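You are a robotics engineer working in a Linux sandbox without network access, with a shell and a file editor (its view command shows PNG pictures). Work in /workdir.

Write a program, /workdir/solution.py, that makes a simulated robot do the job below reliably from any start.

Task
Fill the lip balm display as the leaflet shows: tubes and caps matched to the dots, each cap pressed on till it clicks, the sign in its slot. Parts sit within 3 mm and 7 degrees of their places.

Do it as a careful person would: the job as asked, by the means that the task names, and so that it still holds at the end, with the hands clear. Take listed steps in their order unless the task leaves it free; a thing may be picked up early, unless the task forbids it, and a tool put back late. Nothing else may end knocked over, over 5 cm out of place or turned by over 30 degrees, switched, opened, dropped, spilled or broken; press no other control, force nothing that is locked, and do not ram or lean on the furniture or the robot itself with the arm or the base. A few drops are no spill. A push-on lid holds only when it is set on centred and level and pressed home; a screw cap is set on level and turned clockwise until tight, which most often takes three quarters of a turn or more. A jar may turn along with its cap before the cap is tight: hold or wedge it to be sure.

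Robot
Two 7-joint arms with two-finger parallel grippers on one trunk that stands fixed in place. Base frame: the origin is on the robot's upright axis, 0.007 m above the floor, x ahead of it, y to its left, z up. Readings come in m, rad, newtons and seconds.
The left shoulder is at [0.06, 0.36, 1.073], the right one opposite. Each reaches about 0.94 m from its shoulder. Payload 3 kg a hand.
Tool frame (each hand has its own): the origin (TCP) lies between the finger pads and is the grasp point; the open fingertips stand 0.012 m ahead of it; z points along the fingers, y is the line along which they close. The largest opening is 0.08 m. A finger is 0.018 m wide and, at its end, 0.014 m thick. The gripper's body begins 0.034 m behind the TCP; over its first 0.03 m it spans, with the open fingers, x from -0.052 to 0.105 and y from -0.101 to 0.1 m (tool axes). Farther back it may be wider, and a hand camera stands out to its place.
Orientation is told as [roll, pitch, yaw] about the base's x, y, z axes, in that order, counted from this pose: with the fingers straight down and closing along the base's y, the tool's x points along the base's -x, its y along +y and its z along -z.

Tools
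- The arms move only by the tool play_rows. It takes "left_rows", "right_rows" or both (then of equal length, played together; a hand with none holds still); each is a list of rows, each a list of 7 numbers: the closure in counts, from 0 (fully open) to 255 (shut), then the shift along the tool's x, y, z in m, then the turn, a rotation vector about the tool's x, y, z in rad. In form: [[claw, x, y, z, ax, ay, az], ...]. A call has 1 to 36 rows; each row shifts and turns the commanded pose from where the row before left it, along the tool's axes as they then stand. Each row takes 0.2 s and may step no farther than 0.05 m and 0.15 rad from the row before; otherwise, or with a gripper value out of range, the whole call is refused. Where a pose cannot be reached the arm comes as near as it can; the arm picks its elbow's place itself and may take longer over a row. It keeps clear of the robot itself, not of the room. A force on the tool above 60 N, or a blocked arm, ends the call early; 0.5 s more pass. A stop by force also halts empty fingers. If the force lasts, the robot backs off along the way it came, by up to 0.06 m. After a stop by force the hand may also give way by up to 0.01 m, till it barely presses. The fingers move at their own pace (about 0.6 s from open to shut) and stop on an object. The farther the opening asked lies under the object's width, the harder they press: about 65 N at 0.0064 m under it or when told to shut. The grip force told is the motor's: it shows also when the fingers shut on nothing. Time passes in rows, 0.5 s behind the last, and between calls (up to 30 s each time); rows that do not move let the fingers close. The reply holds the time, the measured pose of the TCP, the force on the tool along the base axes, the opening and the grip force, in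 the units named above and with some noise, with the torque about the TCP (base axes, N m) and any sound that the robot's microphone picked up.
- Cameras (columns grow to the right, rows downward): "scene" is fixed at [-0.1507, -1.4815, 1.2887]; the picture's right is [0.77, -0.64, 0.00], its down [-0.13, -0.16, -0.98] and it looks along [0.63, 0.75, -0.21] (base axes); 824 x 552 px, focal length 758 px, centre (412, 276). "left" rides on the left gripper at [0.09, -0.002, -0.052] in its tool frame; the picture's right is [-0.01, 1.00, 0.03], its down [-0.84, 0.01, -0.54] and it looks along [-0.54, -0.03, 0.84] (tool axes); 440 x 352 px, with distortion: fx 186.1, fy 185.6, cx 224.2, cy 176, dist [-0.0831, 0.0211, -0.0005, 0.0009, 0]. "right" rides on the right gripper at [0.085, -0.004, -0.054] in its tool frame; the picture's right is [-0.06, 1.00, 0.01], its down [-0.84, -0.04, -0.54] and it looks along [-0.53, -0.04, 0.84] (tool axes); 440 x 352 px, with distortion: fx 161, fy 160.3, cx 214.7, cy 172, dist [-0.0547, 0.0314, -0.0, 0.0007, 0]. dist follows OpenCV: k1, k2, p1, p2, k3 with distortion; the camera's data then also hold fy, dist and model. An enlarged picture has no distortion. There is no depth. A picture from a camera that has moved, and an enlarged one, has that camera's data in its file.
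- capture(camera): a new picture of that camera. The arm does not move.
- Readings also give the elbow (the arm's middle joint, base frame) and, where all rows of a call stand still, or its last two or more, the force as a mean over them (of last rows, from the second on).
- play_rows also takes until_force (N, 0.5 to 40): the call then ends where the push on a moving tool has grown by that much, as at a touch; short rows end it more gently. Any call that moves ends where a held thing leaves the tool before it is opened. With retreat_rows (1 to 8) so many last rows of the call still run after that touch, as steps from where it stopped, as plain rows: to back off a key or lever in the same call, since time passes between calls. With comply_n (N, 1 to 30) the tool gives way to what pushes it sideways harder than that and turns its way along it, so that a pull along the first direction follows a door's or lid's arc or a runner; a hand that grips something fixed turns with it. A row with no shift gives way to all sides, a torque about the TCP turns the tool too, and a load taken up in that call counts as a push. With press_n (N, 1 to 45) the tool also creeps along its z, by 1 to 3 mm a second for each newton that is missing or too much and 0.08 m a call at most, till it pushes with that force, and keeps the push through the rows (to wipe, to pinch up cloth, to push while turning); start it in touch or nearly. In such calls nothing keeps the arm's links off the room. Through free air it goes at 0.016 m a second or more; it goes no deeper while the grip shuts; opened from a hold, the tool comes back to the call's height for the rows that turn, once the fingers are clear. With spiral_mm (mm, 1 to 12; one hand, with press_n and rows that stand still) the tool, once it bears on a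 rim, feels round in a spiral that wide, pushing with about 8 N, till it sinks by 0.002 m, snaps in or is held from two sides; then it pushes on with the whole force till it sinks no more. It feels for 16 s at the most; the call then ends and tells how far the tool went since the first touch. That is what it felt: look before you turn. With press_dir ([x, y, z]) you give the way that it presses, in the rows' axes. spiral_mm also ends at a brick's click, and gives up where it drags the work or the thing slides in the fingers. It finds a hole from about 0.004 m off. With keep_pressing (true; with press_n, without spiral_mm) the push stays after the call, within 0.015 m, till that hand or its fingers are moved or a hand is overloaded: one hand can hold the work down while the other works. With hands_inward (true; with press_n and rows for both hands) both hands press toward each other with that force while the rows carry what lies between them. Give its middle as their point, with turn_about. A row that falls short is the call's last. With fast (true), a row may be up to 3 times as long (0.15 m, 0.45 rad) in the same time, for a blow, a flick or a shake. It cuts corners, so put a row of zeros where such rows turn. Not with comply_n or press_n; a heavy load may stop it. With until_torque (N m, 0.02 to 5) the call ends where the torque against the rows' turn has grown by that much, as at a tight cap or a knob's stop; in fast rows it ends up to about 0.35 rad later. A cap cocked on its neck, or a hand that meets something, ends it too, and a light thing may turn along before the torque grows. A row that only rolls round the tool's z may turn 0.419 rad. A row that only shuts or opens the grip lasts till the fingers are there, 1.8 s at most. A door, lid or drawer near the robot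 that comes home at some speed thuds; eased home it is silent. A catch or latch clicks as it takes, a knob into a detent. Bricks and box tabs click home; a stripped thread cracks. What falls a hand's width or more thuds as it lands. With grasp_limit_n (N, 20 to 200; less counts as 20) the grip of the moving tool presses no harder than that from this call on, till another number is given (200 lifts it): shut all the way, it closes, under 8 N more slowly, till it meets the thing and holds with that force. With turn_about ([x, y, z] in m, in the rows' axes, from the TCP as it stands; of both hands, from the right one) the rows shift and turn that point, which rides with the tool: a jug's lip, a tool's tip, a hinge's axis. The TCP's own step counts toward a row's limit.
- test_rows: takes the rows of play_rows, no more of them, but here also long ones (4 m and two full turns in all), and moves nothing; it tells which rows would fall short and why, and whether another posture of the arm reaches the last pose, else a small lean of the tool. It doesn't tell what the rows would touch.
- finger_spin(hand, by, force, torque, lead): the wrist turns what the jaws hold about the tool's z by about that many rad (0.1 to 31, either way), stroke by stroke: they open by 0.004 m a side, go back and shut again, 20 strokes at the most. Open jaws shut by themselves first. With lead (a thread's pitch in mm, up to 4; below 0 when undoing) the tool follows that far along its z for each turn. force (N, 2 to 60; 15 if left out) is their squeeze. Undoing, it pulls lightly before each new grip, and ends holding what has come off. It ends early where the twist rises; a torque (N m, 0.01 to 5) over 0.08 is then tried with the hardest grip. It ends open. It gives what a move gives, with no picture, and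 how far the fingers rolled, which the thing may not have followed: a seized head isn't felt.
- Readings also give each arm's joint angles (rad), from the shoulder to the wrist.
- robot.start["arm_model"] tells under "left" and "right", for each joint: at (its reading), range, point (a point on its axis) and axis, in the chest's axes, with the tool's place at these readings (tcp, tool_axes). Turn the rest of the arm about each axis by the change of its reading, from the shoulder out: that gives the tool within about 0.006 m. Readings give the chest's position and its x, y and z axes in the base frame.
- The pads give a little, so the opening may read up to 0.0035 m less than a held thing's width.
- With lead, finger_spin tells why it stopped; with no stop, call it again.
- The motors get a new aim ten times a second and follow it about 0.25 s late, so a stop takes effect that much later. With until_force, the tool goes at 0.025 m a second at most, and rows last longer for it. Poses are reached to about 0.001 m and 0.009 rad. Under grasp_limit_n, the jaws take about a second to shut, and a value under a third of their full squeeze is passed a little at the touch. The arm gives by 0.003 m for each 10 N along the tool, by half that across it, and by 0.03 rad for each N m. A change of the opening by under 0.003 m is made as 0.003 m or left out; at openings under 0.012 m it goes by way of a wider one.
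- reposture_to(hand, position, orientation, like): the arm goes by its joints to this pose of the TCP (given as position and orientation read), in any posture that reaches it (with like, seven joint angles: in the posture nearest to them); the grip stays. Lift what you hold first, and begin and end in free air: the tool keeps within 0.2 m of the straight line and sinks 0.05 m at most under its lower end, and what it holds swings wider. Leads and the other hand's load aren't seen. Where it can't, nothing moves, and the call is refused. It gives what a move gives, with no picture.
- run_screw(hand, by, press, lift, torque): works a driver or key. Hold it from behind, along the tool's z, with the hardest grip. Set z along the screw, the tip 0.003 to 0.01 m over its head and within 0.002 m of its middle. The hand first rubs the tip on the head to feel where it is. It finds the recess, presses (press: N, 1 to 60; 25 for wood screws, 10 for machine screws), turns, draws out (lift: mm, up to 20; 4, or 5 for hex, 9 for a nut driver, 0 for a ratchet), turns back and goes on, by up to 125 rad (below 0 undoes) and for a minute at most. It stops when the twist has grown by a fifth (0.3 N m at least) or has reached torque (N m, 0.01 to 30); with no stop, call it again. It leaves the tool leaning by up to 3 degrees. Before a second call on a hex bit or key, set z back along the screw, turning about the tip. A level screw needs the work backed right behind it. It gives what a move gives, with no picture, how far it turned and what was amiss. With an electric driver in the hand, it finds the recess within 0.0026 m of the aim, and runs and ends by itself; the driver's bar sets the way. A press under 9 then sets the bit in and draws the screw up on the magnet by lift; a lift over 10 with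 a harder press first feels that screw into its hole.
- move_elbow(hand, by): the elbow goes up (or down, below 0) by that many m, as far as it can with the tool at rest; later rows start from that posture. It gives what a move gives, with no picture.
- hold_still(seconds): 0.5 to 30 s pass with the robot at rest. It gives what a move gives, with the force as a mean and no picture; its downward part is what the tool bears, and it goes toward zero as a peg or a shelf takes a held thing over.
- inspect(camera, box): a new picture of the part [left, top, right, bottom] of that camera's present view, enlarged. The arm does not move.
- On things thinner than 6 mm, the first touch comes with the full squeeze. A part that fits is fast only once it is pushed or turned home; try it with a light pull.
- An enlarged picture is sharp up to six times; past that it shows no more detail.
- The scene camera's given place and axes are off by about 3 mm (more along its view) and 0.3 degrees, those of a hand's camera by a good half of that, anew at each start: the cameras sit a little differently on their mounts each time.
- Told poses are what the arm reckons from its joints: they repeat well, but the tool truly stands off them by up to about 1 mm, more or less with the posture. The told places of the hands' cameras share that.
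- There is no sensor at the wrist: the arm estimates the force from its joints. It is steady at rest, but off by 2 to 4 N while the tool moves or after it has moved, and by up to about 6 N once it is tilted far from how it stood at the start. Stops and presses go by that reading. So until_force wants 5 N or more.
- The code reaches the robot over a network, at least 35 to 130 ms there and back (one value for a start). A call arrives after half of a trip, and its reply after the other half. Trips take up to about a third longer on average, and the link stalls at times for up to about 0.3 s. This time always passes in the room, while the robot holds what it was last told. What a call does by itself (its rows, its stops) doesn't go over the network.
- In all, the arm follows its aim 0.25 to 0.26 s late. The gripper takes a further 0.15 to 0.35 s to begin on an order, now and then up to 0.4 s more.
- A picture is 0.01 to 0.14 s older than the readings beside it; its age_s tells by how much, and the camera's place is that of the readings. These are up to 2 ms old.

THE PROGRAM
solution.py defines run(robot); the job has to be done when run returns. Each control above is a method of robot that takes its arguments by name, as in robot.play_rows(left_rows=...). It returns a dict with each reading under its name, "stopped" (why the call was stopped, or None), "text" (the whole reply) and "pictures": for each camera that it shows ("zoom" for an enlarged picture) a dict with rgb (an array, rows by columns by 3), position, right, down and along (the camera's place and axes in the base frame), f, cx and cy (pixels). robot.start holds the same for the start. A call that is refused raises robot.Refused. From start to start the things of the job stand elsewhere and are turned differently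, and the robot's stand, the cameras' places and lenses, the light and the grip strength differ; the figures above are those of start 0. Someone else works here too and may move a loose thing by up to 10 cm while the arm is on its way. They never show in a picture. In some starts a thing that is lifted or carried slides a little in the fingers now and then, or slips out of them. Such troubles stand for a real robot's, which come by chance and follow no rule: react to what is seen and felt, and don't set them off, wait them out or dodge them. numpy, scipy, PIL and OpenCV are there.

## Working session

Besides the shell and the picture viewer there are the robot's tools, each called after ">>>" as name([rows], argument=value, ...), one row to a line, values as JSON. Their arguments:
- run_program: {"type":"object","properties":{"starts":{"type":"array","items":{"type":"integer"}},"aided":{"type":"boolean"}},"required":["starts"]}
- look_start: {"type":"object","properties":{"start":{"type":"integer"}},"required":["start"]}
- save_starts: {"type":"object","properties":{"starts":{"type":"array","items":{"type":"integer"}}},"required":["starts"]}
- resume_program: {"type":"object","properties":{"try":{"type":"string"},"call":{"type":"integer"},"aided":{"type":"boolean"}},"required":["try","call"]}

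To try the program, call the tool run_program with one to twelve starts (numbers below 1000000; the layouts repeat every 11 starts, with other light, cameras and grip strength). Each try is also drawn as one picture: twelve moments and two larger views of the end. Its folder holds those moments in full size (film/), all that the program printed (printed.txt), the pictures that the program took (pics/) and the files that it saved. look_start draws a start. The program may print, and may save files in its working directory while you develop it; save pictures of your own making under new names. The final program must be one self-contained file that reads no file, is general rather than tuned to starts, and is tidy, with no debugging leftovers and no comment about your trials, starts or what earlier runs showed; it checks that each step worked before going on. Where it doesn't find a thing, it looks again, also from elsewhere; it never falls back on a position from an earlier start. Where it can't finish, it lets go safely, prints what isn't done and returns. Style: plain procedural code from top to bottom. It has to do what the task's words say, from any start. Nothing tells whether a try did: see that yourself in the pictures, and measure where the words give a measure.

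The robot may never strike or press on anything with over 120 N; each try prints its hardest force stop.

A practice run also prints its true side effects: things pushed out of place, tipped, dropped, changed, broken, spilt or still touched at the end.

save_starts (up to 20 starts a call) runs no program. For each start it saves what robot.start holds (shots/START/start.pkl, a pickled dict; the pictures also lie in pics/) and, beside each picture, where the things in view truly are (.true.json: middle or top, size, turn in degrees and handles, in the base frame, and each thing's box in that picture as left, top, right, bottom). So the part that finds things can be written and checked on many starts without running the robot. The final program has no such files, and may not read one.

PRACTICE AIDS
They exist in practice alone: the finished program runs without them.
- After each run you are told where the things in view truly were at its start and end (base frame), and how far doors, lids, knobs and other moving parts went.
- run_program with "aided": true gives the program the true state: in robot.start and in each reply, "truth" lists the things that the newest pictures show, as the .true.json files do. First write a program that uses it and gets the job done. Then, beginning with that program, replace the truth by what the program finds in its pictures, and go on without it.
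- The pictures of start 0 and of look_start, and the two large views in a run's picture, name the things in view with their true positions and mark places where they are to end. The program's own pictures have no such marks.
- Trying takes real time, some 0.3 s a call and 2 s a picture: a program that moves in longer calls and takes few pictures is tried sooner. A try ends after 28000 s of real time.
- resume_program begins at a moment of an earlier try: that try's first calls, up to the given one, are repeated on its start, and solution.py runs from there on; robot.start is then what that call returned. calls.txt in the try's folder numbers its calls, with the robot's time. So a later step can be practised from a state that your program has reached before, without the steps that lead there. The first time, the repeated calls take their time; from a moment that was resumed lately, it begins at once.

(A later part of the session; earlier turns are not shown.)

```bash
cd /workdir && cat src/p5*.py
```

```text
# ---------------------------------------------------------------- finding things

def guess_stand(view):
    """Find the pattern of the seven dots.  Returns the stand's pose and its apparent scale, or None."""
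    spots = {colour: size(np.subtract(hole, (DOT_AHEAD, 0, 0))) for colour, hole in HOLES.items()}
    wanted = {colour: complex(*spot[:2]) for colour, spot in spots.items()}
    seen = {}
    for colour, spot in spots.items():
        seen[colour] = []
        for blob in blobs(view, colour, 4):
            point = on_level(view, blob.mean(axis=0), world["mat"] + spot[2])
            if 0.1 < len(blob) / (np.pi * (size(DOT_RADIUS) * pixels_per_metre(view, point)) ** 2) < 2.5:
                seen[colour].append(complex(*point[:2]))
    best, best_score = None, 3.0
    for one, two in combinations(HOLES, 2):
        for a, b in product(seen[one], seen[two]):
            factor = (b - a) / (wanted[two] - wanted[one])
            origin = a - factor * wanted[one]
            if 0.8 < abs(factor) < 1.25:
                misses = [min([abs(point - origin - factor * wanted[colour]) for point in seen[colour]], default=1)
                          for colour in HOLES]
                score = np.sum(np.exp(-(np.array(misses) / 0.005) ** 2))
                if score > best_score:
                    pose = np.array([origin.real, origin.imag, world["mat"]]), yawed(np.angle(factor))
                    best, best_score = (pose, abs(factor)), score
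    return best


def measure_kit(views):
    """Measure the mat's height and the kit's scale from the stand as both cameras see it."""
    guesses = [(view, guess_stand(view)) for view in views]
    guesses = [(view, *guess) for view, guess in guesses if guess]
    if len({view["arm"]["name"] for view, _, _ in guesses}) < 2:
        return False
    sights = [unit(placed(pose, (0, 0, 40)) - view["eye"]) for view, pose, _ in guesses]
    across = [np.eye(3) - np.outer(sight, sight) for sight in sights]
    middle = np.linalg.solve(sum(across), sum(each @ view["eye"] for each, (view, _, _) in zip(across, guesses)))
    view, pose, factor = guesses[0]
    scale = world["scale"] * factor * (view["eye"][2] - middle[2]) / (view["eye"] - placed(pose, (0, 0, 40)))[2]
    pose = middle - 40 * MM * scale * UP, pose[1]

    def outline(numbers, seen_by):
        offset = numbers[5:] * seen_by["arm"]["side"]
        axes = yawed(numbers[3]) @ pose[1] * (1 + numbers[4]) * scale / world["scale"]
        return stand_outline((pose[0] + numbers[:3] + offset, axes))

    spread = [0.005] * 3 + [0.05, 0.03] + [1.2 * MM] * 3
    numbers, share, _ = fit_outline([view for view, _, _ in guesses], outline, spread, 0.004, hidden_test(STAND))
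    if share < 0.6:
        return False
    world["stand"] = pose[0] + numbers[:3], yawed(numbers[3]) @ pose[1]
    world["mat"], world["scale"] = world["stand"][0][2], scale * (1 + numbers[4])
    return True


def follow_stand(views):
    """Measure the stand's pose anew, wherever it now is.  Returns how far it has gone, or None if it isn't seen."""
    before = world["stand"]
    for view in [None] + views:
        guess = guess_stand(view) if view else ((np.r_[before[0][:2], world["mat"]], before[1]), 1.0)
        if guess:
            world["stand"] = guess[0]
            pose, share = fit_pose(views, STAND, guess[0], (0.004, 0.004, MM), (0, 0, 0.04), 0.004)
            if share > 0.6:
                world["stand"] = pose
                return np.abs(placed(pose, bounds_of(STAND)) - placed(before, bounds_of(STAND))).max()
    world["stand"] = before
    return None


def colour_scores(views, thing, feet, axes, hidden=None):
    """For each guess at a round part: how much of its colour lies inside and around it, and how much is in sight."""
    radius, length = size(RADIUS[thing[0]]), size(COLOURED_LENGTH[thing[0]])
    inner = [(u, v, 0) for u in (-0.65, 0, 0.65) for v in (-0.8, -0.4, 0, 0.4, 0.8)]
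    outer = [(u, v, 0) for u in (-1.45, 1.45) for v in (-0.6, 0, 0.6)]
    outer += [(u, v, v) for u in (-0.5, 0, 0.5) for v in (-1, 1)]
    u, v, beyond = np.array(inner + outer).T
    inside, outside, in_sight = np.zeros((3, len(feet)))
    for view in views if len(feet) else ():
        centres = feet + axes * length / 2
        sight = unit(centres - view["eye"])
        sideways = unit(np.cross(axes, sight))
        end_on = np.abs(np.sum(axes * sight, axis=1, keepdims=True))
        extent = length / 2 * np.sqrt(1 - end_on ** 2) + radius * end_on * np.sqrt(np.maximum(1 - u ** 2, 0))
        points = (centres[:, None] + (radius * u)[:, None] * sideways[:, None]
                  + (v * extent + 0.45 * radius * beyond)[..., None] * np.cross(sight, sideways)[:, None])
        pixels = project(view, points)
        match = sample(np.float32(colour_mask(view, thing[1])), pixels)
        shown = in_picture(view, pixels)
        if hidden and shown.any():
            shown[shown] = ~hidden(view, (points - radius * sight[:, None])[shown])
        weight = shown[:, :len(inner)].mean(axis=1)
        inside += (match * shown)[:, :len(inner)].mean(axis=1)
        outside += (match * shown)[:, len(inner):].mean(axis=1) * weight
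        in_sight += weight
    return inside / (in_sight + 0.15), outside / (in_sight + 0.15), in_sight


def sightings(views, thing):
    """The middles of the patches that have a part's colour and about its size, as (view, pixel)."""
    found = []
    for view in views:
        for blob in blobs(view, thing[1]):
            point = on_level(view, blob.mean(axis=0), world["mat"] + 0.02)
            if 0.3 < len(blob) / (size(RADIUS[thing[0]]) * pixels_per_metre(view, point)) ** 2 < 40:
                found.append((view, blob.mean(axis=0)))
    return found


def with_room(thing, guesses):
    """Those guesses that are within reach and do not put the part inside another one."""
    middles = guesses[:, :3] + guesses[:, 3:] * size(COLOURED_LENGTH[thing[0]]) / 2
    room = np.linalg.norm(middles[:, None] - solids(thing)[0][:, :3], axis=2).min(axis=1, initial=1.0)
    within = np.all((middles[:, :2] > WORK_AREA[0]) & (middles[:, :2] < WORK_AREA[1]), axis=1)
    return guesses[within & (room > 1.5 * size(RADIUS[thing[0]]))]


def resting_guesses(thing, seen):
    """Where a part could stand or lie on something level, or sit in the display: rows of (foot, axis)."""
    radius, length = size(RADIUS[thing[0]]), size(COLOURED_LENGTH[thing[0]])
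    level_axes = np.array([direction(90 * DEG, heading) for heading in np.arange(0, 180, 15) * DEG])
    guesses = [np.zeros((0, 6))]
    for (view, pixel), level in product(seen, world["mat"] + size([0] + [high[2] for _, high in STAND_BLOCKS[:2]])):
        middles = np.array([on_level(view, pixel, level + share * length) for share in np.linspace(0.1, 0.9, 9)])
        feet = np.c_[middles[:, :2], np.full(len(middles), level)]
        guesses.append(np.c_[feet, np.tile(UP, (len(feet), 1))][np.abs(support_height(feet) - level) < MM])
        middle = on_level(view, pixel, level + radius)
        if abs(support_height(middle[None])[0] - level) < MM:
            guesses.append(np.c_[middle - level_axes * length / 2, level_axes])
    seats = [np.r_[seat_of((thing[0], colour))[0], UP] for colour in HOLES
             if (("tube", colour) in world["done"]) == (thing[0] == "cap") and (thing[0], colour) not in world["done"]]
    return np.vstack([with_room(thing, np.concatenate(guesses)), *seats])


def leaning_guesses(thing, seen):
    """Guesses in all directions about the points where most lines of sight to the part's colour cross."""
    half = size(COLOURED_LENGTH[thing[0]]) / 2
    points = np.array([on_level(*each, world["mat"] + height) for each in seen for height in np.arange(0, 0.11, 0.003)])
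    points = with_room(thing, np.c_[points, np.zeros_like(points)])[:, :3]
    misses = [np.cross(points - view["eye"], unit(rays(view, pixel))) for view, pixel in seen]
    votes = np.exp(-np.sum(np.square(misses), axis=2) / 0.005 ** 2).sum(axis=0)
    axes = np.array([direction(slant, heading) for slant in np.arange(0, 91, 15) * DEG
                     for heading in np.linspace(0, 2 * np.pi, int(24 * np.sin(slant)) + 1, endpoint=False)])
    guesses = [np.zeros((0, 6))]
    while len(guesses) < 10 and votes.any():
        middle = points[votes.argmax()]
        votes[np.linalg.norm(points - middle, axis=1) < 0.012] = 0
        guesses += [np.c_[middle - axes * half * share, axes] for share in (0.8, 1.0, 1.2)]
    return np.concatenate(guesses)


def fit_resting(views, thing, pose, search, height_known=True):
    """Refine the pose of a thing that is at rest."""
    shift = search, search, MM if height_known else search
    if thing == SIGN:
        return fit_pose(views, SIGN, pose, shift, (0.004, 0.1, 0.08), search, (0, 0, SIGN_HEIGHT))
    turning, steepness = 0.0, abs(pose[1][2, 2])
    if steepness < 0.999:
        pose, turning = (pose[0], axes_along(pose[1][:, 2])), (0.15, 0.01 if height_known and steepness < 0.03 else 0.15, 0)
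    return fit_pose(views, thing, pose, shift, turning, search, (0, 0, LENGTH[thing[0]] / 2))


def end_for_end(thing, pose):
    """A part turned over, so that its coloured body stays where it is."""
    return turned_about(pose, placed(pose, (0, 0, COLOURED_LENGTH[thing[0]] / 2)), np.pi * pose[1][:, 0])


def mouth_evidence(views, cap, pose):
    """Above zero if a cap's mouth, which is darker than its rim, is at the end where the pose has it."""
    circle = np.array([direction(90 * DEG, angle) for angle in np.arange(0, 360, 15) * DEG])
    hidden, evidence = hidden_test(cap), 0.0
    for view in views:
        facing = unit(view["eye"] - middle_of(cap, pose)) @ pose[1][:, 2]
        rings = placed(pose, np.multiply.outer((7.0, 4.5, 3.0, 1.5), circle) + CAP_LENGTH * UP * (facing > 0))
        pixels = project(view, rings)
        if abs(facing) > 0.25 and in_picture(view, pixels).all() and not hidden(view, rings[0]).any():
            values = sample(view["hsv"], pixels)[..., 2]
            brightness = np.percentile(values[1:], 15) / max(np.median(values[0]), 1)
            evidence += facing * abs(facing) * np.clip(brightness - 0.78, -0.15, 0.15)
    return evidence


def best_guess(views, thing, guesses, last_seen, height_known):
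    """Fit the likeliest guesses at a part.  Returns the best one's rating, pose and share of outline found."""
    inside, around, _ = colour_scores(views, thing, guesses[:, :3], guesses[:, 3:])
    guesses = guesses[np.argsort(around - inside - 0.2 * (guesses[:, 5] == 1))[:80]]
    bonus = 0.12 * (guesses[:, 5] == 1)
    if last_seen:
        guesses, bonus = np.vstack([guesses, np.r_[last_seen[0], last_seen[1][:, 2]]]), np.r_[bonus, 0.2]
    inside, around, in_sight = colour_scores(views, thing, guesses[:, :3], guesses[:, 3:], hidden_test(thing))
    scores = inside - around + bonus - 0.15 * np.clip(2 - in_sight, 0, 2)
    found, tried = [(0.0, None, 0.0)], []
    for i in np.argsort(-scores):
        if scores[i] < max(0.3, scores.max() - 0.12) or len(tried) == 3:
            break
        if all(np.linalg.norm(guesses[i, :3] - each) > 0.006 for each in tried):
            tried.append(guesses[i, :3])
            starts = [(guesses[i, :3], rotation_between(UP, guesses[i, 3:]))]
            if thing[0] == "tube" and not (height_known and is_upright(starts[0])):
                starts.append(end_for_end(thing, starts[0]))
            for start in starts:
                pose, share = fit_resting(views, thing, start, 0.004, height_known)
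                if lowest(thing, pose) > world["mat"] - 0.011:
                    found.append((share + scores[i], pose, share))
    return max(found, key=lambda each: each[0])


def polish_tube(views, tube, pose):
    """Fit a tube again from around a pose, since its long sides hold a fit even where its ends are off."""
    if is_upright(pose):
        starts = [shifted(pose, (x, y, 0)) for x, y in product((0, -0.007, 0.007), repeat=2)]
    else:
        starts = [shifted(each, along * pose[1][:, 2])
                  for each in (pose, end_for_end(tube, pose)) for along in (0, -0.005, 0.005)]
    pose, share = max((fit_resting(views, tube, start, 0.004) for start in starts), key=lambda each: each[1])
    if not is_upright(pose):
        for start in (pose, end_for_end(tube, pose)):
            free = fit_resting(views, tube, fit_resting(views, tube, start, 0.004, False)[0], 0.003, False)
            if free[1] > share + 0.06:
                pose, share = free
    return pose, share


def find_part(views, thing, last_seen):
    """The likeliest pose of a part, and the share of its outline that was found there."""
    seen = sightings(views, thing)
    rating, pose, share = best_guess(views, thing, resting_guesses(thing, seen), last_seen, True)
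    if seen and (share < 0.65 or not is_upright(pose)):
        leaning = best_guess(views, thing, leaning_guesses(thing, seen), None, False)
        if leaning[0] > rating and leaning[2] > share + 0.08:
            _, pose, share = leaning
        if pose and thing[0] == "tube":
            pose, share = polish_tube(views, thing, pose)
    if pose and thing[0] == "cap" and mouth_evidence(views, thing, pose) < 0:
        pose = end_for_end(thing, pose)
    return pose, share


def find_sign(views):
    """Find the standing sign by the long green stripe at its top."""
    found = []
    for view in views:
        for blob in blobs(view, "stripe", 15):
            points = on_level(view, blob, world["mat"] + size(SIGN_HEIGHT - SIGN_STRIPE / 2))
            along = np.linalg.svd(points - points.mean(axis=0), full_matrices=False)[2][0]
            along *= np.sign(along[1])
            spread = (points - points.mean(axis=0)) @ along
            if not 0.9 < np.ptp(spread) / size(SIGN_HALF_LENGTH) < 2.4:
                continue
            for offset in (spread.min() + size(SIGN_HALF_LENGTH), spread.max() - size(SIGN_HALF_LENGTH)):
                foot = np.r_[(points.mean(axis=0) + offset * along)[:2], world["mat"]]
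                found.append(fit_resting(views, SIGN, (foot, yawed(np.arctan2(-along[0], along[1]))), 0.005))
    return max((each for each in found if each[1] > 0.45), key=lambda each: each[1], default=(None, 0.0))


def presence(views, thing, pose):
    """How clearly a thing's colour shows where it should be, or None if that place is out of sight."""
    if thing[0] == "tube":
        # Seen from its end, a tube hides behind its white neck.
        views = [view for view in views if unit(view["eye"] - pose[0]) @ pose[1][:, 2] < 0.92]
    if thing != SIGN:
        inside, _, in_sight = colour_scores(views, thing, pose[0][None], pose[1][None, :, 2], hidden_test(thing))
        return inside[0] if in_sight[0] > 0.6 else None
    stripe = placed(pose, np.linspace((0, -66, 85), (0, 66, 85), 20))
    matches = []
    for view in views:
        if not shows_face(view, pose) or size(SIGN_STRIPE) * pixels_per_metre(view, stripe[10]) < 5:
            continue
        pixels = project(view, stripe)
        nearby = cv2.dilate(colour_map(view, "stripe"), np.ones((7, 7), np.uint8))
        matches.extend(sample(nearby, pixels[None])[0][in_picture(view, pixels) & ~hidden_test(SIGN)(view, stripe)])
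    return np.mean(matches) if len(matches) > 12 else None


def review(views, near):
    """Check that the loose things in sight are still there, and refine those near a point."""
    for thing, pose in list(world["loose"].items()):
        score = presence(views, thing, pose)
        if score is None or score > 0.12 and np.linalg.norm(pose[0] - near) > 0.15:
            continue
        refined, share = fit_resting(views, thing, pose, 0.003)
        if share > 0.6:
            world["loose"][thing] = refined
        elif score <= 0.12 and world["missed"].count(thing) < 2:
            world["missed"].append(thing)
            raise RuntimeError(f"the {named(thing)} is no longer where it was")


def calibrate_camera(robot, arm):
    """Correct the camera's given place by where it sees the hand's own pads."""
    for x, y in ((0.55, 0.17), (0.58, 0.22), (0.52, 0.20)):
        travel(robot, arm, (np.array([x, arm["side"] * y, 0.95]), tool_axes(0, -30 * DEG)))
        view = look(robot, arm, np.concatenate([stroke[0] for stroke in pad_outline(arm["at"], arm["width"])]))
        numbers, share, _ = fit_outline(
            [view], lambda n, _: pad_outline(shifted(view["tool"], view["axes"] @ n), arm["width"]),
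            (MM, MM, 3 * MM), 0.006, lambda _, points: np.zeros(len(points), bool))
        if share > 0.85:
            arm["camera_shift"] = -arm["camera_axes"] @ numbers
            return


def overview(robot, arm, place, band):
    """Three pictures side by side of a band of the work top."""
    if not arm["held"]:
        arm["claw"] = 0
    travel(robot, arm, (np.multiply(place, (1, arm["side"], 1)), tool_axes(0)))
    views = []
    for aside in (0.0, -0.22, 0.22):
        y = arm["at"][0][1] + aside
        frame = np.array([(band[0], y, 0), (band[1], y, 0.09), (band[1], y - 0.13, 0.03), (band[1], y + 0.13, 0.03)])
        views.append(look(robot, arm, frame + world["mat"] * UP, 0.005))
        if world["stand"] is None and aside == 0:
            balance_white(views[0])
    return views


def is_in_place(thing, pose):
    """Whether a thing at this pose is in its place in the display; a cap may still want pressing."""
    middle = (0, 0, LENGTH[thing[0]] / 2)
    off = placed(pose, middle) - placed(seat_of(thing), middle)
    low_enough = abs(off[2]) < (5 * MM if thing[0] == "cap" else 2.5 * MM)
    return np.linalg.norm(off[:2]) < 2.8 * MM and low_enough and angle_between(pose[1][:, 2], UP) < 6 * DEG


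def find_things(views, last_seen):
    """Find each thing that is neither in its place nor in a hand.  Returns the least sure one's share."""
    for thing in list(world["done"]):
        score = presence(views, thing, seat_of(thing))
        if score is not None and score < 0.12:
            world["done"].discard(thing)
            world["clicked"].discard(thing)
    world["loose"], shares = {}, {}
    wanted = [SIGN] + [(kind, colour) for kind in ("tube", "cap") for colour in HOLES]
    wanted = [thing for thing in wanted if thing not in known_poses()]
    # The second round knows what hides what.
    for thing in wanted + wanted:
        world["loose"].pop(thing, None)
        pose, shares[thing] = find_sign(views) if thing == SIGN else find_part(views, thing, last_seen.get(thing))
        if shares[thing] > 0.38:
            world["loose"][thing] = pose
    return min(shares.values(), default=1.0)


def find_clutter(views):
    """The points just over the mat, near the low parts, at which all views show the wood of some holder."""
    points = np.array(list(product(*map(np.arange, *WORK_AREA, (0.003, 0.003)), [world["mat"] + 0.007])))
    near = np.zeros(len(points), bool)
    for thing, pose in world["loose"].items():
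        if thing[0] == "cap" or not is_upright(pose):
            near |= np.linalg.norm((points - middle_of(thing, pose))[:, :2], axis=1) < size(LENGTH[thing[0]] / 2 + 28)
    points, hidden, (beads, boxes) = points[near], hidden_test(), solids()
    points = points[np.all(np.linalg.norm(points[:, None] - beads[:, :3], axis=2) > beads[:, 3] + 0.004, axis=1)]
    for pose, *box in boxes:
        points = points[gaps_to(np.array([box]), (points - pose[0]) @ pose[1]) > 0.004]
    shown, tinted = np.zeros((2, len(points)))
    for view in views if len(points) else ():
        pixels = project(view, points)
        in_sight = in_picture(view, pixels) & ~hidden(view, points)
        hue, saturation, _ = sample(view["hsv"], pixels[None])[0].T
        shown += in_sight
        tinted += in_sight & (saturation > 0.17) & (np.abs(hue - 35) < 25)
    return points[(tinted >= 2) & (tinted > 0.8 * shown)]


def survey(robot):
    """Find the stand and all the loose things, looking from more places while one is missing or in doubt."""
    views, last_seen = [], world["loose"]
    world["views"] = views
    for number, lookout in enumerate(LOOKOUTS):
        for arm in arms.values():
            views += overview(robot, arm, *lookout)
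        if number == 0 or world["stand"] is None and not measure_kit(views):
            continue
        if follow_stand(views) is not None and find_things(views, last_seen) > 0.57:
            break
    if world["stand"] is None:
        raise RuntimeError("the stand was not found")
    for thing, pose in list(world["loose"].items()):
        if is_in_place(thing, pose):
            del world["loose"][thing]
            world["done"].add(thing)
    things = {**world["loose"], STAND: world["stand"]}
    world["far"] = max(world["far"], *(placed(pose, bounds_of(thing))[:, 0].max() for thing, pose in things.items()))
    world["clutter"], world["surveyed"] = np.vstack([find_clutter(views), *world["bumps"]]), True
```

```bash
cd /workdir && cat src/p6*.py
```

```text
# ---------------------------------------------------------------- choosing grasps
# A pose's cost grows as the arm nears the end of its reach or the hand comes close to something.

def clearance(arm, pose, width, spots):
    """The hand's least distance from the spots, the mat and the leaflet that leans behind the kit."""
    boxes = boxes_with_camera(arm, width)
    over_mat = pose[0][2] - world["mat"] + lowest_corner(boxes[len(FINGER_BOXES) * 2:], pose[1][2])
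    leaflet, facing = np.array([world["far"] + 0.035, 0, world["mat"]]), unit(np.array([-1, 0, 0.4]))
    before_leaflet = (pose[0] - leaflet) @ facing + lowest_corner(boxes, facing @ pose[1])
    if min(over_mat, before_leaflet) < 0:
        return 0.0
    local = (spots[:, :3] - pose[0]) @ pose[1]
    close = (local[:, 2] < -0.02) | np.all(np.abs(local) < (0.032, width / 2 + 0.047, 0.032), axis=1)
    return min(over_mat, before_leaflet, np.min(gaps_to(boxes, local[close]) - spots[close, 3], initial=1.0))


def clutter_cost(pose, width):
    """How much of the low clutter on the mat lies where the fingers would be."""
    local = (world["clutter"] - pose[0]) @ pose[1]
    local = local[np.all(np.abs(local) < (0.014, width / 2 + 0.03, 0.016), axis=1)]
    return np.sum(np.clip(1 - gaps_to(hand_boxes(width), local) / 0.003, 0, 1))


def pose_cost(arm, pose, width, spots):
    reach = max(stretch(arm, pose[0] + lift * UP, pose[1][:, 2]) for lift in (0, 0.035))
    if reach > REACH or pose[1][2, 2] > -0.35:
        return np.inf
    wrist = abs(wrist_turn(arm, pose)[1])
    gap = clearance(arm, pose, width, spots) if wrist < 148 * DEG else 0.0
    if gap < 1.5 * MM:
        return np.inf
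    strain = (max(reach - 0.685, 0) / 0.018) ** 2 + (wrist / (150 * DEG)) ** 4
    return strain + (max(0.011 - gap, 0) / 0.0035) ** 2 + clutter_cost(pose, width)


def grasp_at(nominal_mm, axes):
    """A thing's pose in the tool frame when the pads' middle is on this point of it, with the tool at these axes."""
    return in_frame((size(nominal_mm) - PAD_MIDDLE * MM * axes[:, 2], axes), (np.zeros(3), np.eye(3)))


def is_by_ends(in_hand):
    return abs(in_hand[1][1, 2]) > 0.7


def span_of(thing, in_hand):
    """How far a thing holds the pads apart."""
    return size(LENGTH[thing[0]] if is_by_ends(in_hand) else 2 * RADIUS[thing[0]])


def best_holding(arm, part, pose, in_hand, width, spots):
    """The cheapest way round a part's axis to hold it at this pose: (cost, the tool's pose).

    At a part that isn't upright the hand may stay a little higher, to keep the fingertips off the ground.
    """
    support, floor = support_height(middle_of(part, pose)[None])[0], lowest(part, pose)
    if support > world["mat"]:
        floor = max(floor, support)
    axes, fingers = axes_along(pose[1][:, 2]), hand_boxes(width)[:len(FINGER_BOXES) * 2]
    best = np.inf, None
    for spin in np.arange(0, 360, 10) * DEG:
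        tool = tool_holding((pose[0], axes @ yawed(spin)), in_hand)
        lift = max(floor + 2 * MM - tool[0][2] - lowest_corner(fingers, tool[1][2]), 0)
        if lift < (2.5 if is_upright(pose) else 7.5) * MM:
            tool = shifted(tool, lift * UP)
            cost = pose_cost(arm, tool, width, spots) + (lift / 0.005) ** 2
            best = min(best, (cost, tool), key=lambda each: each[0])
    return best


def best_goal(arm, part, in_hand, goals, spots, bound=np.inf):
    """Of goals given as (cost, pose), the cheapest one for a part that is held so: (cost, pose, the tool's pose)."""
    best = np.inf, None, None
    for cost, goal in goals:
        if cost < min(best[0], bound):
            holding, tool = best_holding(arm, part, goal, in_hand, span_of(part, in_hand) + RELEASE_SPARE, spots)
            if tool:
                cost += holding + (angle_between(tool[1][:, 2], -UP) / (25 * DEG)) ** 2
                best = min(best, (cost, goal, tool), key=lambda each: each[0])
    return best


def part_grasps(part, upright):
    """The ways to hold a part as (own cost, its pose in the hand).  A fallen one may also be taken by its ends."""
    heights = (GRASP_HEIGHTS if upright else FALLEN_HEIGHTS)[part[0]]
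    tilts = sorted(range(-65, 60, 5) if upright else range(-175, 180, 10), key=abs)
    grasps = [(0.5 * rank + 3 * abs(aside), grasp_at((aside, 0, height), tool_axes(0, tilt * DEG)))
              for aside in (0, -4.5, 4.5) for tilt in tilts for rank, height in enumerate(heights)]
    if not upright:
        grasps += [(2 + abs(aside), grasp_at((aside, 0, LENGTH[part[0]] / 2), turn([way * 90 * DEG, 0, 0])))
                   for aside in (0, -3, 3, -5.5, 5.5) for way in (-1, 1)]
    palm = BODY_BOXES[0][1][2] * MM
    return [grasp for grasp in grasps if placed(grasp[1], bounds_of(part))[:, 2].min() > palm + 4 * MM]


def around_goal(part, goal):
    """The obstacles at a goal.  They don't include the tube that a cap goes on."""
    return obstacles(goal[0], part, ("tube", part[1]) if is_in_place(part, goal) else None)


def plan_part(part, goals):
    """The best grasp that serves both for picking a part up and for one of the goals: (cost, arm, pose)."""
    pose = world["loose"][part]
    here, there = obstacles(pose[0], part), around_goal(part, goals[0][1])
    best = np.inf, None, None
    for (cost, in_hand), arm in product(part_grasps(part, is_upright(pose)), arms.values()):
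        tilt = angle_between(in_hand[1][:, 2], -UP)
        least = min(own + ((tilt - angle_between(goal[1][:, 2], UP)) / (25 * DEG)) ** 2 for own, goal in goals)
        if cost + least < best[0]:
            picking, tool = best_holding(arm, part, pose, in_hand, span_of(part, in_hand) + PICK_SPARE, here)
            cost += picking
            if cost + least < best[0]:
                cost += best_goal(arm, part, in_frame(tool, pose), goals, there, best[0] - cost)[0]
                best = min(best, (cost, arm, tool), key=lambda each: each[0])
    return best


def plan_press(cap):
    """The best pose for shut fingertips on top of a cap: (cost, arm, pose)."""
    seat = seat_of(cap)
    spots = obstacles(seat[0], cap, ("tube", cap[1]))
    best = np.inf, None, None
    for tilt, arm in product(sorted(range(-30, 35, 5), key=abs), arms.values()):
        cost = (tilt / 10) ** 2 + 4 * (np.linalg.norm(arm["at"][0] - seat[0]) > 0.1)
        if cost < best[0]:
            axes = tool_axes(0, tilt * DEG)
            touching = np.array([6.0 * np.sign(tilt), 0, 12.2]) * MM
            in_hand = in_frame((size(CAP_LENGTH) * UP - axes @ touching, axes), (np.zeros(3), np.eye(3)))
            pressing, tool = best_holding(arm, cap, seat, in_hand, 0.0, spots)
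            best = min(best, (cost + pressing, arm, tool), key=lambda each: each[0])
    return best


def slot_entry(lean, depth, dip=0.0, inset=0.0):
    """The sign's pose when it leans toward the robot and reaches this far (m) into the slot.

    dip turns it so that one corner leads (the left one above zero), inset keeps that corner off the slot's end.
    """
    leaning = world["stand"][1] @ turn([0, -lean, 0])
    axes, end = leaning @ turn([-dip, 0, 0]), np.sign(dip) * SIGN_HALF_LENGTH
    corner = placed(world["stand"], (SLOT_X, end, SLOT_TOP)) - leaning @ (0, np.sign(dip) * inset, depth)
    return corner - size(end) * axes[:, 1], axes


def depth_at(lean):
    """How far a leaning sign goes into the slot before it would jam."""
    return size(min(3 + 1.2 / np.tan(lean + 0.001), SLOT_DEPTH))


def best_lean(arm, in_hand, spots):
    """The least costly lean at which this arm can bring the held sign into the slot: (cost, lean)."""
    options = []
    for degrees in (0, 3, 8, 12):
        tool = tool_holding(slot_entry(degrees * DEG, depth_at(degrees * DEG)), in_hand)
        options.append((pose_cost(arm, tool, SIGN_OPENING, spots) + degrees / 3 + 8 * (degrees > 3), degrees * DEG))
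    return min(options)


def sign_pinches(arm):
    """The pinches on the sign's top edge as (own cost, cost at the slot, the sign's pose in the hand)."""
    spots, pinches = obstacles(seat_of(SIGN)[0], SIGN), []
    for tilt, along, side in product(range(-50, 60, 10), (0, -25, 25, -50, 50), (-90, 90)):
        in_hand = grasp_at((0, along, PINCH_HEIGHT), tool_axes(side * DEG, tilt * DEG))
        sees_end = abs((arm["camera_place"] - in_hand[0]) @ in_hand[1][:, 1]) > size(SIGN_HALF_LENGTH + 15)
        cost = (tilt / 30) ** 2 + (along / 60) ** 2 + 1.5 * (not sees_end)
        pinches.append((cost, best_lean(arm, in_hand, spots)[0], in_hand))
    return sorted(pinches, key=lambda pinch: pinch[0])


def least_slot_cost():
    return min(cost + at_slot for arm in arms.values() for cost, at_slot, _ in sign_pinches(arm))


def top_edge(pose):
    return box_spots(pose, *size([(0, -SIGN_HALF_LENGTH, SIGN_HEIGHT), (0, SIGN_HALF_LENGTH, SIGN_HEIGHT)]), 0.005)


def tipped_sign(pose, lean):
    """The sign turned about the pinch so that it leans toward the robot.

    The pinch stays straight over the foot, since a sign that is pulled over would jam in its holder.
    """
    axes = yawed(yaw_of(pose[1]))
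    upright = middle_of(SIGN, pose) - size(SIGN_HEIGHT / 2) * UP, axes
    return turned_about(upright, placed(upright, (0, 0, PINCH_HEIGHT)), -lean * axes[:, 1])


def plan_sign():
    """The best pinch for picking the sign up: (cost, arm, pose, the sign's pose in the hand).

    The hand may lean for more reach.  If the pinch does not serve at the slot, it leaves room for the other hand.
    """
    pose = world["loose"][SIGN]
    spots, passing_on = obstacles(pose[0], SIGN), least_slot_cost() + HANDOVER_COST
    best = np.inf, None, None, None
    for arm in arms.values():
        for own, at_slot, in_hand in sign_pinches(arm):
            outward = arm["side"] * ((0, 0, -0.06) - in_hand[0]) @ in_hand[1][:, 1]
            later = min(at_slot, passing_on + (max(0.06 - outward, 0) / 0.02) ** 2)
            for lean in sorted(range(-10, 26, 2), key=abs):
                cost = own + later + (lean / 6) ** 2
                if cost < best[0]:
                    tipped = tipped_sign(pose, lean * DEG)
                    tool = tool_holding(tipped, in_hand)
                    cost += pose_cost(arm, tool, SIGN_PICK_OPENING, np.concatenate([spots, top_edge(tipped)]))
                    best = min(best, (cost, arm, tool, in_hand), key=lambda each: each[0])
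    return best


def plan_take_over(giver):
    """The best pinch for the other hand on the held sign: (cost, the sign's pose in that hand)."""
    taker, pose = other_arm(giver), held_pose(giver)
    hand = [box_spots(giver["at"], *box, 0.012, 0.012) for box in boxes_with_camera(giver, SIGN_OPENING)]
    spots = np.concatenate(hand + [top_edge(pose)])
    best = np.inf, None
    for own, at_slot, in_hand in sign_pinches(taker):
        cost, tool = own + min(at_slot, 40), tool_holding(pose, in_hand)
        if cost < best[0]:
            cost += max(pose_cost(taker, each, SIGN_OPENING, spots) for each in (tool, drawn_back(tool, 0.05)))
            best = min(best, (cost, in_hand), key=lambda each: each[0])
    return best


def is_bare_mat(views, point):
    """Whether a patch around the point is plain and pale in the views that show it."""
    patch = point + np.array(list(product(np.linspace(-0.02, 0.02, 11), np.linspace(-0.02, 0.02, 11), [0])))
    hidden, verdicts = hidden_test(), []
    for view in views:
        pixels = project(view, patch)
        shown = in_picture(view, pixels) & ~hidden(view, patch)
        if shown.mean() > 0.7:
            _, saturation, value = sample(view["hsv"], pixels[None])[0][shown].T
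            verdicts.append(saturation.max() < 0.2 and value.min() > 0.65 * np.median(value))
    return bool(verdicts) and all(verdicts)


def free_place(part):
    """A point on bare mat with room around it, as near as can be to where both arms reach with ease."""
    spots = obstacles(np.array([0.7, 0.0]), part)
    options = []
    for x, y in product(np.arange(0.62, 0.78, 0.015), np.arange(-0.14, 0.15, 0.02)):
        room = np.linalg.norm(spots[:, :2] - (x, y), axis=1).min(initial=1.0)
        options.append((np.hypot(x - 0.68, y) + 5 * max(0.06 - room, 0), x, y, room))
    for _, x, y, room in sorted(options):
        point = np.array([x, y, world["mat"]])
        if room > 0.03 and is_bare_mat(world["views"], point):
            return point
    raise RuntimeError("there is no free place on the mat")


def mat_goals(part):
    """The poses in which a part can be left at a free place as (cost, pose), the upright one first.

    If it has to lie, its top should point toward the robot, since the hand leans that way to stand it up.
    """
    place = free_place(part)
    goals = [(3, (place, np.eye(3)))]
    for slant, heading in product((90, 110, 180), np.arange(0, 360, 30) * DEG):
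        axis = direction(slant * DEG, heading)
        pose = place - size(LENGTH[part[0]] / 2) * axis, axes_along(axis)
        cost = 12 + (slant - 90) / 5 + 3 * (1 + np.cos(heading)) ** 2
        goals.append((cost, shifted(pose, (world["mat"] - lowest(part, pose)) * UP)))
    return sorted(goals, key=lambda goal: goal[0])
```

```bash
cd /workdir && cat src/p7*.py
```

```text
# ---------------------------------------------------------------- picking up

def look_at(robot, arm, things, margin=0.01):
    """A picture that frames these things, given as pairs (thing, pose)."""
    return look(robot, arm, np.concatenate([placed(pose, bounds_of(thing)) for thing, pose in things]), margin)


def follow(thing, grasp, before):
    """A grasp that was made for a thing's earlier pose, brought to where the thing is now known to be."""
    now = world["loose"][thing]
    point = (0, 0, LENGTH[thing[0]] / 2) if thing == SIGN else in_frame(before, grasp)[0] * UP / size(1)
    was, has_become = (complex(*pose[1][:2, 1 if thing == SIGN else 2]) for pose in (before, now))
    if abs(was) > 0.5:
        grasp = turned_about(grasp, placed(before, point), np.angle(has_become / was) * UP)
    return shifted(grasp, placed(now, point) - placed(before, point))


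def mark_bump(arm, width):
    """Count the place of the fingertips as clutter from now on, so that the next grasp is another one."""
    tips = np.array(list(product((-0.006, 0, 0.006), (-width / 2 - 0.007, width / 2 + 0.007), (0.011, 0.013))))
    world["bumps"] += list(arm["at"][0] + tips @ arm["at"][1].T)


def approach(robot, arm, thing, grasp, width):
    """Bring the open hand down to a grasp, looking twice on the way, and correct it by what is seen."""
    park(robot, other_arm(arm))
    if is_wound_up(arm):
        park(robot, arm)
    arm["claw"] = claw_for(width)
    travel(robot, arm, grasp)
    pose = world["loose"][thing]
    around = pose[0] + 0.03 * UP + corners((-0.08, -0.08, 0), (0.08, 0.08, 0))
    review([look(robot, arm, np.r_[around, placed(pose, bounds_of(thing))])], pose[0])
    grasp, pose = follow(thing, grasp, pose), world["loose"][thing]
    if clearance(arm, grasp, width, obstacles(pose[0], thing)) < 0.5 * MM:
        raise RuntimeError(f"there is no room for the hand at the {named(thing)}")
    heights = arm["aim"][0][2] - 0.01, grasp[0][2] + 0.06, grasp[0][2] + 0.03
    move(robot, arm, [raised_to(arm, grasp, height) for height in heights], 0.03)
    view = look_at(robot, arm, [(thing, pose)], 0.015)
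    seen, share = fit_resting([view], thing, pose, 0.005)
    arm["in_doubt"] = share < 0.6 or not is_upright(pose)
    if share > 0.4:
        world["loose"][thing] = seen
    elif thing == SIGN or presence([view], thing, pose) is not None:
        raise RuntimeError(f"the {named(thing)} is not under the hand")
    grasp = follow(thing, grasp, pose)
    play(robot, arm, [(arm["aim"][0] + (grasp[0] - arm["at"][0]) * (1, 1, 0) - 0.004 * UP, grasp[1])], still=1)
    if lower_till_touch(robot, arm, arm["aim"][0][2] - grasp[0][2], 8) and arm["at"][0][2] > grasp[0][2] + 3 * MM:
        mark_bump(arm, width)
        raise RuntimeError(f"the hand met something on its way down to the {named(thing)}")


def let_go(robot, arm, width):
    arm["held"] = None
    set_fingers(robot, arm, width)


def grip(robot, arm, thing, in_hand):
    """Shut the fingers and check that the thing is between them."""
    open_width = arm["width"]
    if thing == SIGN:
        # Shut briskly, so that the tipping sign has no time to sink between the pads.
        set_fingers(robot, arm, 0.0, grasp_limit_n=200)
    set_fingers(robot, arm, 0.0, grasp_limit_n=22)
    least, most = (0.3 * MM, 0.009) if thing == SIGN else span_of(thing, in_hand) + np.array([-0.005, 0.002])
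    if not least < arm["width"] < most:
        mark_bump(arm, open_width)
        let_go(robot, arm, open_width)
        raise RuntimeError(f"the fingers did not close on the {named(thing)}")
    arm.update(held=thing, in_hand=in_hand)


def take(robot, arm, part):
    """Grip the part, which centres and straightens it between the pads, and lift it."""
    pose = in_frame(arm["at"], world["loose"][part])
    axis = unit(pose[1][:, 2] * ((0, 1, 0) if is_by_ends(pose) else (1, 0, 1)))
    foot = middle_of(part, pose) * (1, 0, 1) - size(LENGTH[part[0]] / 2) * axis
    grip(robot, arm, part, (foot, axes_along(axis)))
    del world["loose"][part]
    move(robot, arm, [shifted(arm["aim"], 0.03 * UP)], 0.006)


def neighbours(part):
    """The loose parts that may be in the way at a part or at its place, nearest first."""
    places = np.array([middle_of(part, world["loose"][part]), seat_of(part)[0]])
    distances = {other: np.linalg.norm((middle_of(other, pose) - places)[:, :2], axis=1).min()
                 for other, pose in world["loose"].items() if other not in (part, SIGN)}
    return sorted((other for other in distances if distances[other] < 0.11), key=distances.get)


def choose_pick(candidates):
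    """Which part to pick up and how: (cost, arm, pose, part, whether it goes straight to its place).

    A part goes by way of the mat if no one grasp serves for the whole way.  If no candidate can be grasped at all,
    a neighbour is put aside.
    """
    plans = []
    for part in candidates:
        upright, relays = is_upright(world["loose"][part]), world["relayed"].count(part)
        plans.append((*plan_part(part, [(0, seat_of(part))]), part, True))
        if plans[-1][0] > 6:
            goals = [(cost + 20 * relays * (is_upright(goal) == upright), goal) for cost, goal in mat_goals(part)]
            plans.append((*plan_part(part, goals[:1] if upright else goals), part, False))
        if min(plan[0] for plan in plans) < (4 + 8 * bool(relays) if upright else 40):
            break
    for part in neighbours(candidates[0]):
        if min(plan[0] for plan in plans) == np.inf and world["relayed"].count(part) < 2:
            plans.append((*plan_part(part, mat_goals(part)), part, False))
    return min(plans, key=lambda plan: plan[0])


def pick_part(robot, candidates):
    """Pick up one of these parts.  Fallen ones and those that were put down on the way come first."""
    cost, arm, grasp, part, direct = choose_pick(
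        sorted(candidates, key=lambda each: (is_upright(world["loose"][each]), each not in world["relayed"])))
    if cost == np.inf:
        raise RuntimeError("no grasp was found for the " + " or the ".join(named(each) for each in candidates))
    approach(robot, arm, part, grasp, span_of(part, in_frame(grasp, world["loose"][part])) + PICK_SPARE)
    arm["tries_left"] = 2 if direct else 0
    take(robot, arm, part)


# ---------------------------------------------------------------- putting in tubes and caps

def measure_in_hand(arm, view):
    """Find how a part sits between the pads, which may have let it slide.  Returns whether it was seen."""
    thing, hidden = arm["held"], hidden_test(arm["held"])
    before = from_frame(view["tool"], arm["in_hand"])
    pads, axes = view["tool"][0] + PAD_MIDDLE * MM * view["tool"][1][:, 2], view["tool"][1]

    def adjusted(pose, numbers):
        return shifted(turned_about(pose, pads, numbers[3] * axes[:, 1]), axes @ numbers[:3])

    # A cap is so short that a swing looks much like a shift; it is only reckoned with when there is a reason.
    swings = (0, -8, 8, -20, 20) if thing[0] == "tube" or arm["in_doubt"] else (0,)
    results = []
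    for swing, slide in product(swings, (0, 3.5, 7, 12, -5)):
        start = adjusted(before, (0, 0, slide * MM, swing * DEG))
        spread = (2 if arm["in_doubt"] else 0.6) * MM, 0.5 * MM, 2 * MM, 0.08 if swing else 0.004
        numbers, share, _ = fit_outline([view], lambda n, _: outline_of(thing, adjusted(start, n), view, start),
                                        spread, 0.003, hidden)
        results.append((share - 0.25 * (swing != 0), adjusted(start, numbers)))
        if share > 0.75:
            break
    share, pose = max(results, key=lambda each: each[0])
    if share > 0.3:
        arm["in_hand"] = in_frame(view["tool"], pose)
    return share > 0.3


def straight_over(arm, point):
    """The tool's pose that brings the held part upright with its lower end at this point."""
    axes = arm["aim"][1]
    axis = axes @ arm["in_hand"][1][:, 2]
    if angle_between(axis, UP) > 1.2 * DEG:
        axes = rotation_between(axis, UP) @ axes
    return point - axes @ arm["in_hand"][0], axes


def carry_over(robot, arm, goals):
    """Carry the held part to above the best of the goals.  Returns that goal and the tool's pose for it."""
    part = arm["held"]
    _, goal, tool = best_goal(arm, part, arm["in_hand"], goals, around_goal(part, goals[0][1]))
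    if tool is None:
        raise RuntimeError(f"the {named(part)} cannot be put in place as it is held")
    park(robot, other_arm(arm))
    travel(robot, arm, tool)
    return goal, tool


def check_stand(view):
    """Measure the stand anew.  Returns whether it is still where the hand was sent for it."""
    gone = follow_stand([view])
    if gone is None:
        raise RuntimeError("the stand is not seen")
    return gone < 0.008


def measure_standing(view, thing):
    """The pose of a tube or a cap in the display, where it may lean a little."""
    start = shifted(seat_of(thing), (thing[0] == "cap") * size(CAP_PROUD) * UP)
    pose, share = fit_pose([view], thing, start, (0.6 * MM, 0.6 * MM, 2 * MM), (0.02, 0.02, 0), 0.005)
    if share > 0.35 and is_in_place(thing, pose):
        return pose
    if world["missed"].count(thing) < 2:
        world["missed"].append(thing)
        world["done"].discard(thing)
        raise RuntimeError(f"the {named(thing)} is not seen in its place")
    return start


def mouth_of(thing, view=None):
    """Where a part's lower end goes in: the hole's mouth for a tube, the top of its tube for a cap."""
    tube = "tube", thing[1]
    if thing == tube:
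        return placed(world["stand"], HOLES[thing[1]])
    return placed(measure_standing(view, tube) if view else seat_of(tube), (0, 0, TUBE_LENGTH))


def line_up(robot, arm):
    """Hold the part just over its hole or tube, correcting by sight.  Returns that mouth's place."""
    thing, tube = arm["held"], ("tube", arm["held"][1])
    for _ in range(3):
        move(robot, arm, [straight_over(arm, mouth_of(thing) + 0.008 * UP)], 0.03)
        view = look_at(robot, arm, [(STAND, world["stand"]), (thing, held_pose(arm))], 0.0)
        if not check_stand(view):
            raise RuntimeError("the stand has moved")
        if thing != tube:
            view = look_at(robot, arm, [(thing, held_pose(arm)), (tube, seat_of(tube))], 0.004)
        if not measure_in_hand(arm, view):
            raise RuntimeError(f"the {named(thing)} is not seen in the hand")
        mouth = mouth_of(thing, view)
        off = mouth - held_pose(arm)[0]
        if angle_between(held_pose(arm)[1][:, 2], UP) < 2.5 * DEG and -0.012 < off[2] < -0.004:
            break
    for _ in range(2):
        off = mouth - held_pose(arm)[0]
        if np.linalg.norm(off[:2]) > 0.2 * MM:
            play(robot, arm, [shifted(arm["aim"], off * (1, 1, 0) - 1.6 * MM * UP)], still=2)
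    return mouth


def push_in(robot, arm, mouth, depth):
    """Lower the held part till it touches.  Returns whether it went in below the mouth by about this depth."""
    for force in (6, 10):
        lower_till_touch(robot, arm, held_pose(arm)[0][2] - mouth[2] + depth + 4 * MM, force)
        reached = mouth[2] - held_pose(arm)[0][2]
        if reached < 2 * MM or reached > depth - 2.5 * MM:
            break
    return reached > depth - 5 * MM


def feel_in(robot, arm):
    """Search for the opening in a small spiral under a light push."""
    play(robot, arm, [], still=3, press_n=9, spiral_mm=3, press_dir=(-UP @ arm["aim"][1]).tolist())
    arm["aim"] = arm["at"][0], arm["aim"][1]


def fit_part(robot, arm):
    """Put the held tube into its hole, or the held cap on its tube, and let go."""
    thing = arm["held"]
    for _ in range(3):
        carry_over(robot, arm, [(0, seat_of(thing))])
        view = look_at(robot, arm, [(STAND, world["stand"]), (thing, held_pose(arm))])
        measure_in_hand(arm, view)
        if check_stand(view):
            break
    review([view], seat_of(thing)[0])
    depth = size(HOLE_DEPTH if thing[0] == "tube" else TUBE_LENGTH - TUBE_BODY - CAP_PROUD)
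    for attempt in range(4):
        mouth, clicks = line_up(robot, arm), world["clicks"]
        if push_in(robot, arm, mouth, depth):
            break
        if attempt:
            feel_in(robot, arm)
            if push_in(robot, arm, mouth, depth):
                break
        rise(robot, arm, max(mouth[2] - held_pose(arm)[0][2], 0) + 0.01)
        arm["in_doubt"] = True
    else:
        raise RuntimeError(f"the {named(thing)} would not go in")
    let_go(robot, arm, span_of(thing, arm["in_hand"]) + RELEASE_SPARE)
    world["done"].add(thing)
    if world["clicks"] > clicks:
        world["clicked"].add(thing)
    rise(robot, arm, 0.035)
    if is_finished(thing):
        confirm_seated(robot, arm, thing)


def confirm_seated(robot, arm, thing):
    """Look whether a tube or cap is down in its place.  Returns its pose."""
    return measure_standing(look_at(robot, arm, [(thing, seat_of(thing))], 0.018), thing)


def press_cap(robot, cap):
    """Press a cap down with the shut fingertips, harder in stages, till it clicks."""
    _, arm, tool = plan_press(cap)
    if tool is None:
        raise RuntimeError(f"the {named(cap)} cannot be reached for pressing")
    park(robot, other_arm(arm))
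    above = shifted(tool, 0.03 * UP)
    shift, turning = in_frame(arm["aim"], above)
    if np.linalg.norm(shift) > 0.03 or Rotation.from_matrix(turning).magnitude() > 0.3:
        travel(robot, arm, tool)
    move(robot, arm, [above], 0.03)
    top = (0, 0, CAP_LENGTH)
    tool = shifted(tool, placed(confirm_seated(robot, arm, cap), top) - placed(seat_of(cap), top))
    arm["claw"], clicks = 255, world["clicks"]
    move(robot, arm, [above, above, shifted(tool, 0.004 * UP)], 0.01)
    if not lower_till_touch(robot, arm, 0.018, 6):
        raise RuntimeError(f"the fingertips missed the {named(cap)}")
    start, down = arm["aim"], (-UP @ arm["aim"][1]).tolist()
    for force in (13, 21, 29, 37, 45, 45, None):
        if world["clicks"] > clicks:
            break
        # The arm bends under the load, which would carry the fingertips aside.
        steady = shifted(arm["aim"], (start[0] - arm["at"][0]) * (1, 1, 0))
        if force is None:
            play(robot, arm, [shifted(steady, -0.006 * UP)], 0.001, still=2)
        elif play(robot, arm, [steady], still=2, press_n=force, press_dir=down):
            break
    eased = shifted(start, 0.8 * MM * max(arm["force"][2], 0) * UP)
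    play(robot, arm, [eased, shifted(eased, 0.03 * UP)], 0.012, still=2)
    if world["clicks"] == clicks:
        raise RuntimeError(f"the {named(cap)} did not click")
    world["clicked"].add(cap)


def set_down(robot, arm):
    """Stand the held part on a free place of the mat, or lay it there if the grasp allows no more, and let go."""
    part = arm["held"]
    goal, tool = carry_over(robot, arm, mat_goals(part))
    if is_upright(goal):
        for height, margin in ((0.009, 0.03), (0.005, 0.015)):
            measure_in_hand(arm, look_at(robot, arm, [(part, held_pose(arm))], margin))
            move(robot, arm, [straight_over(arm, goal[0] + height * UP)], 0.03)
    else:
        move(robot, arm, [shifted(tool, 0.012 * UP)], 0.03)
    for force in (5, 8):
        lower_till_touch(robot, arm, lowest(part, held_pose(arm)) - world["mat"] + 0.005, force)
        if lowest(part, held_pose(arm)) < world["mat"] + 2 * MM:
            break
    world["loose"][part] = np.r_[held_pose(arm)[0][:2], goal[0][2]], goal[1]
    world["relayed"].append(part)
    world["surveyed"] = is_upright(goal) and not (arm["in_doubt"] and part[0] == "cap")
    let_go(robot, arm, span_of(part, arm["in_hand"]) + PICK_SPARE)
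    rise(robot, arm, 0.035)
```

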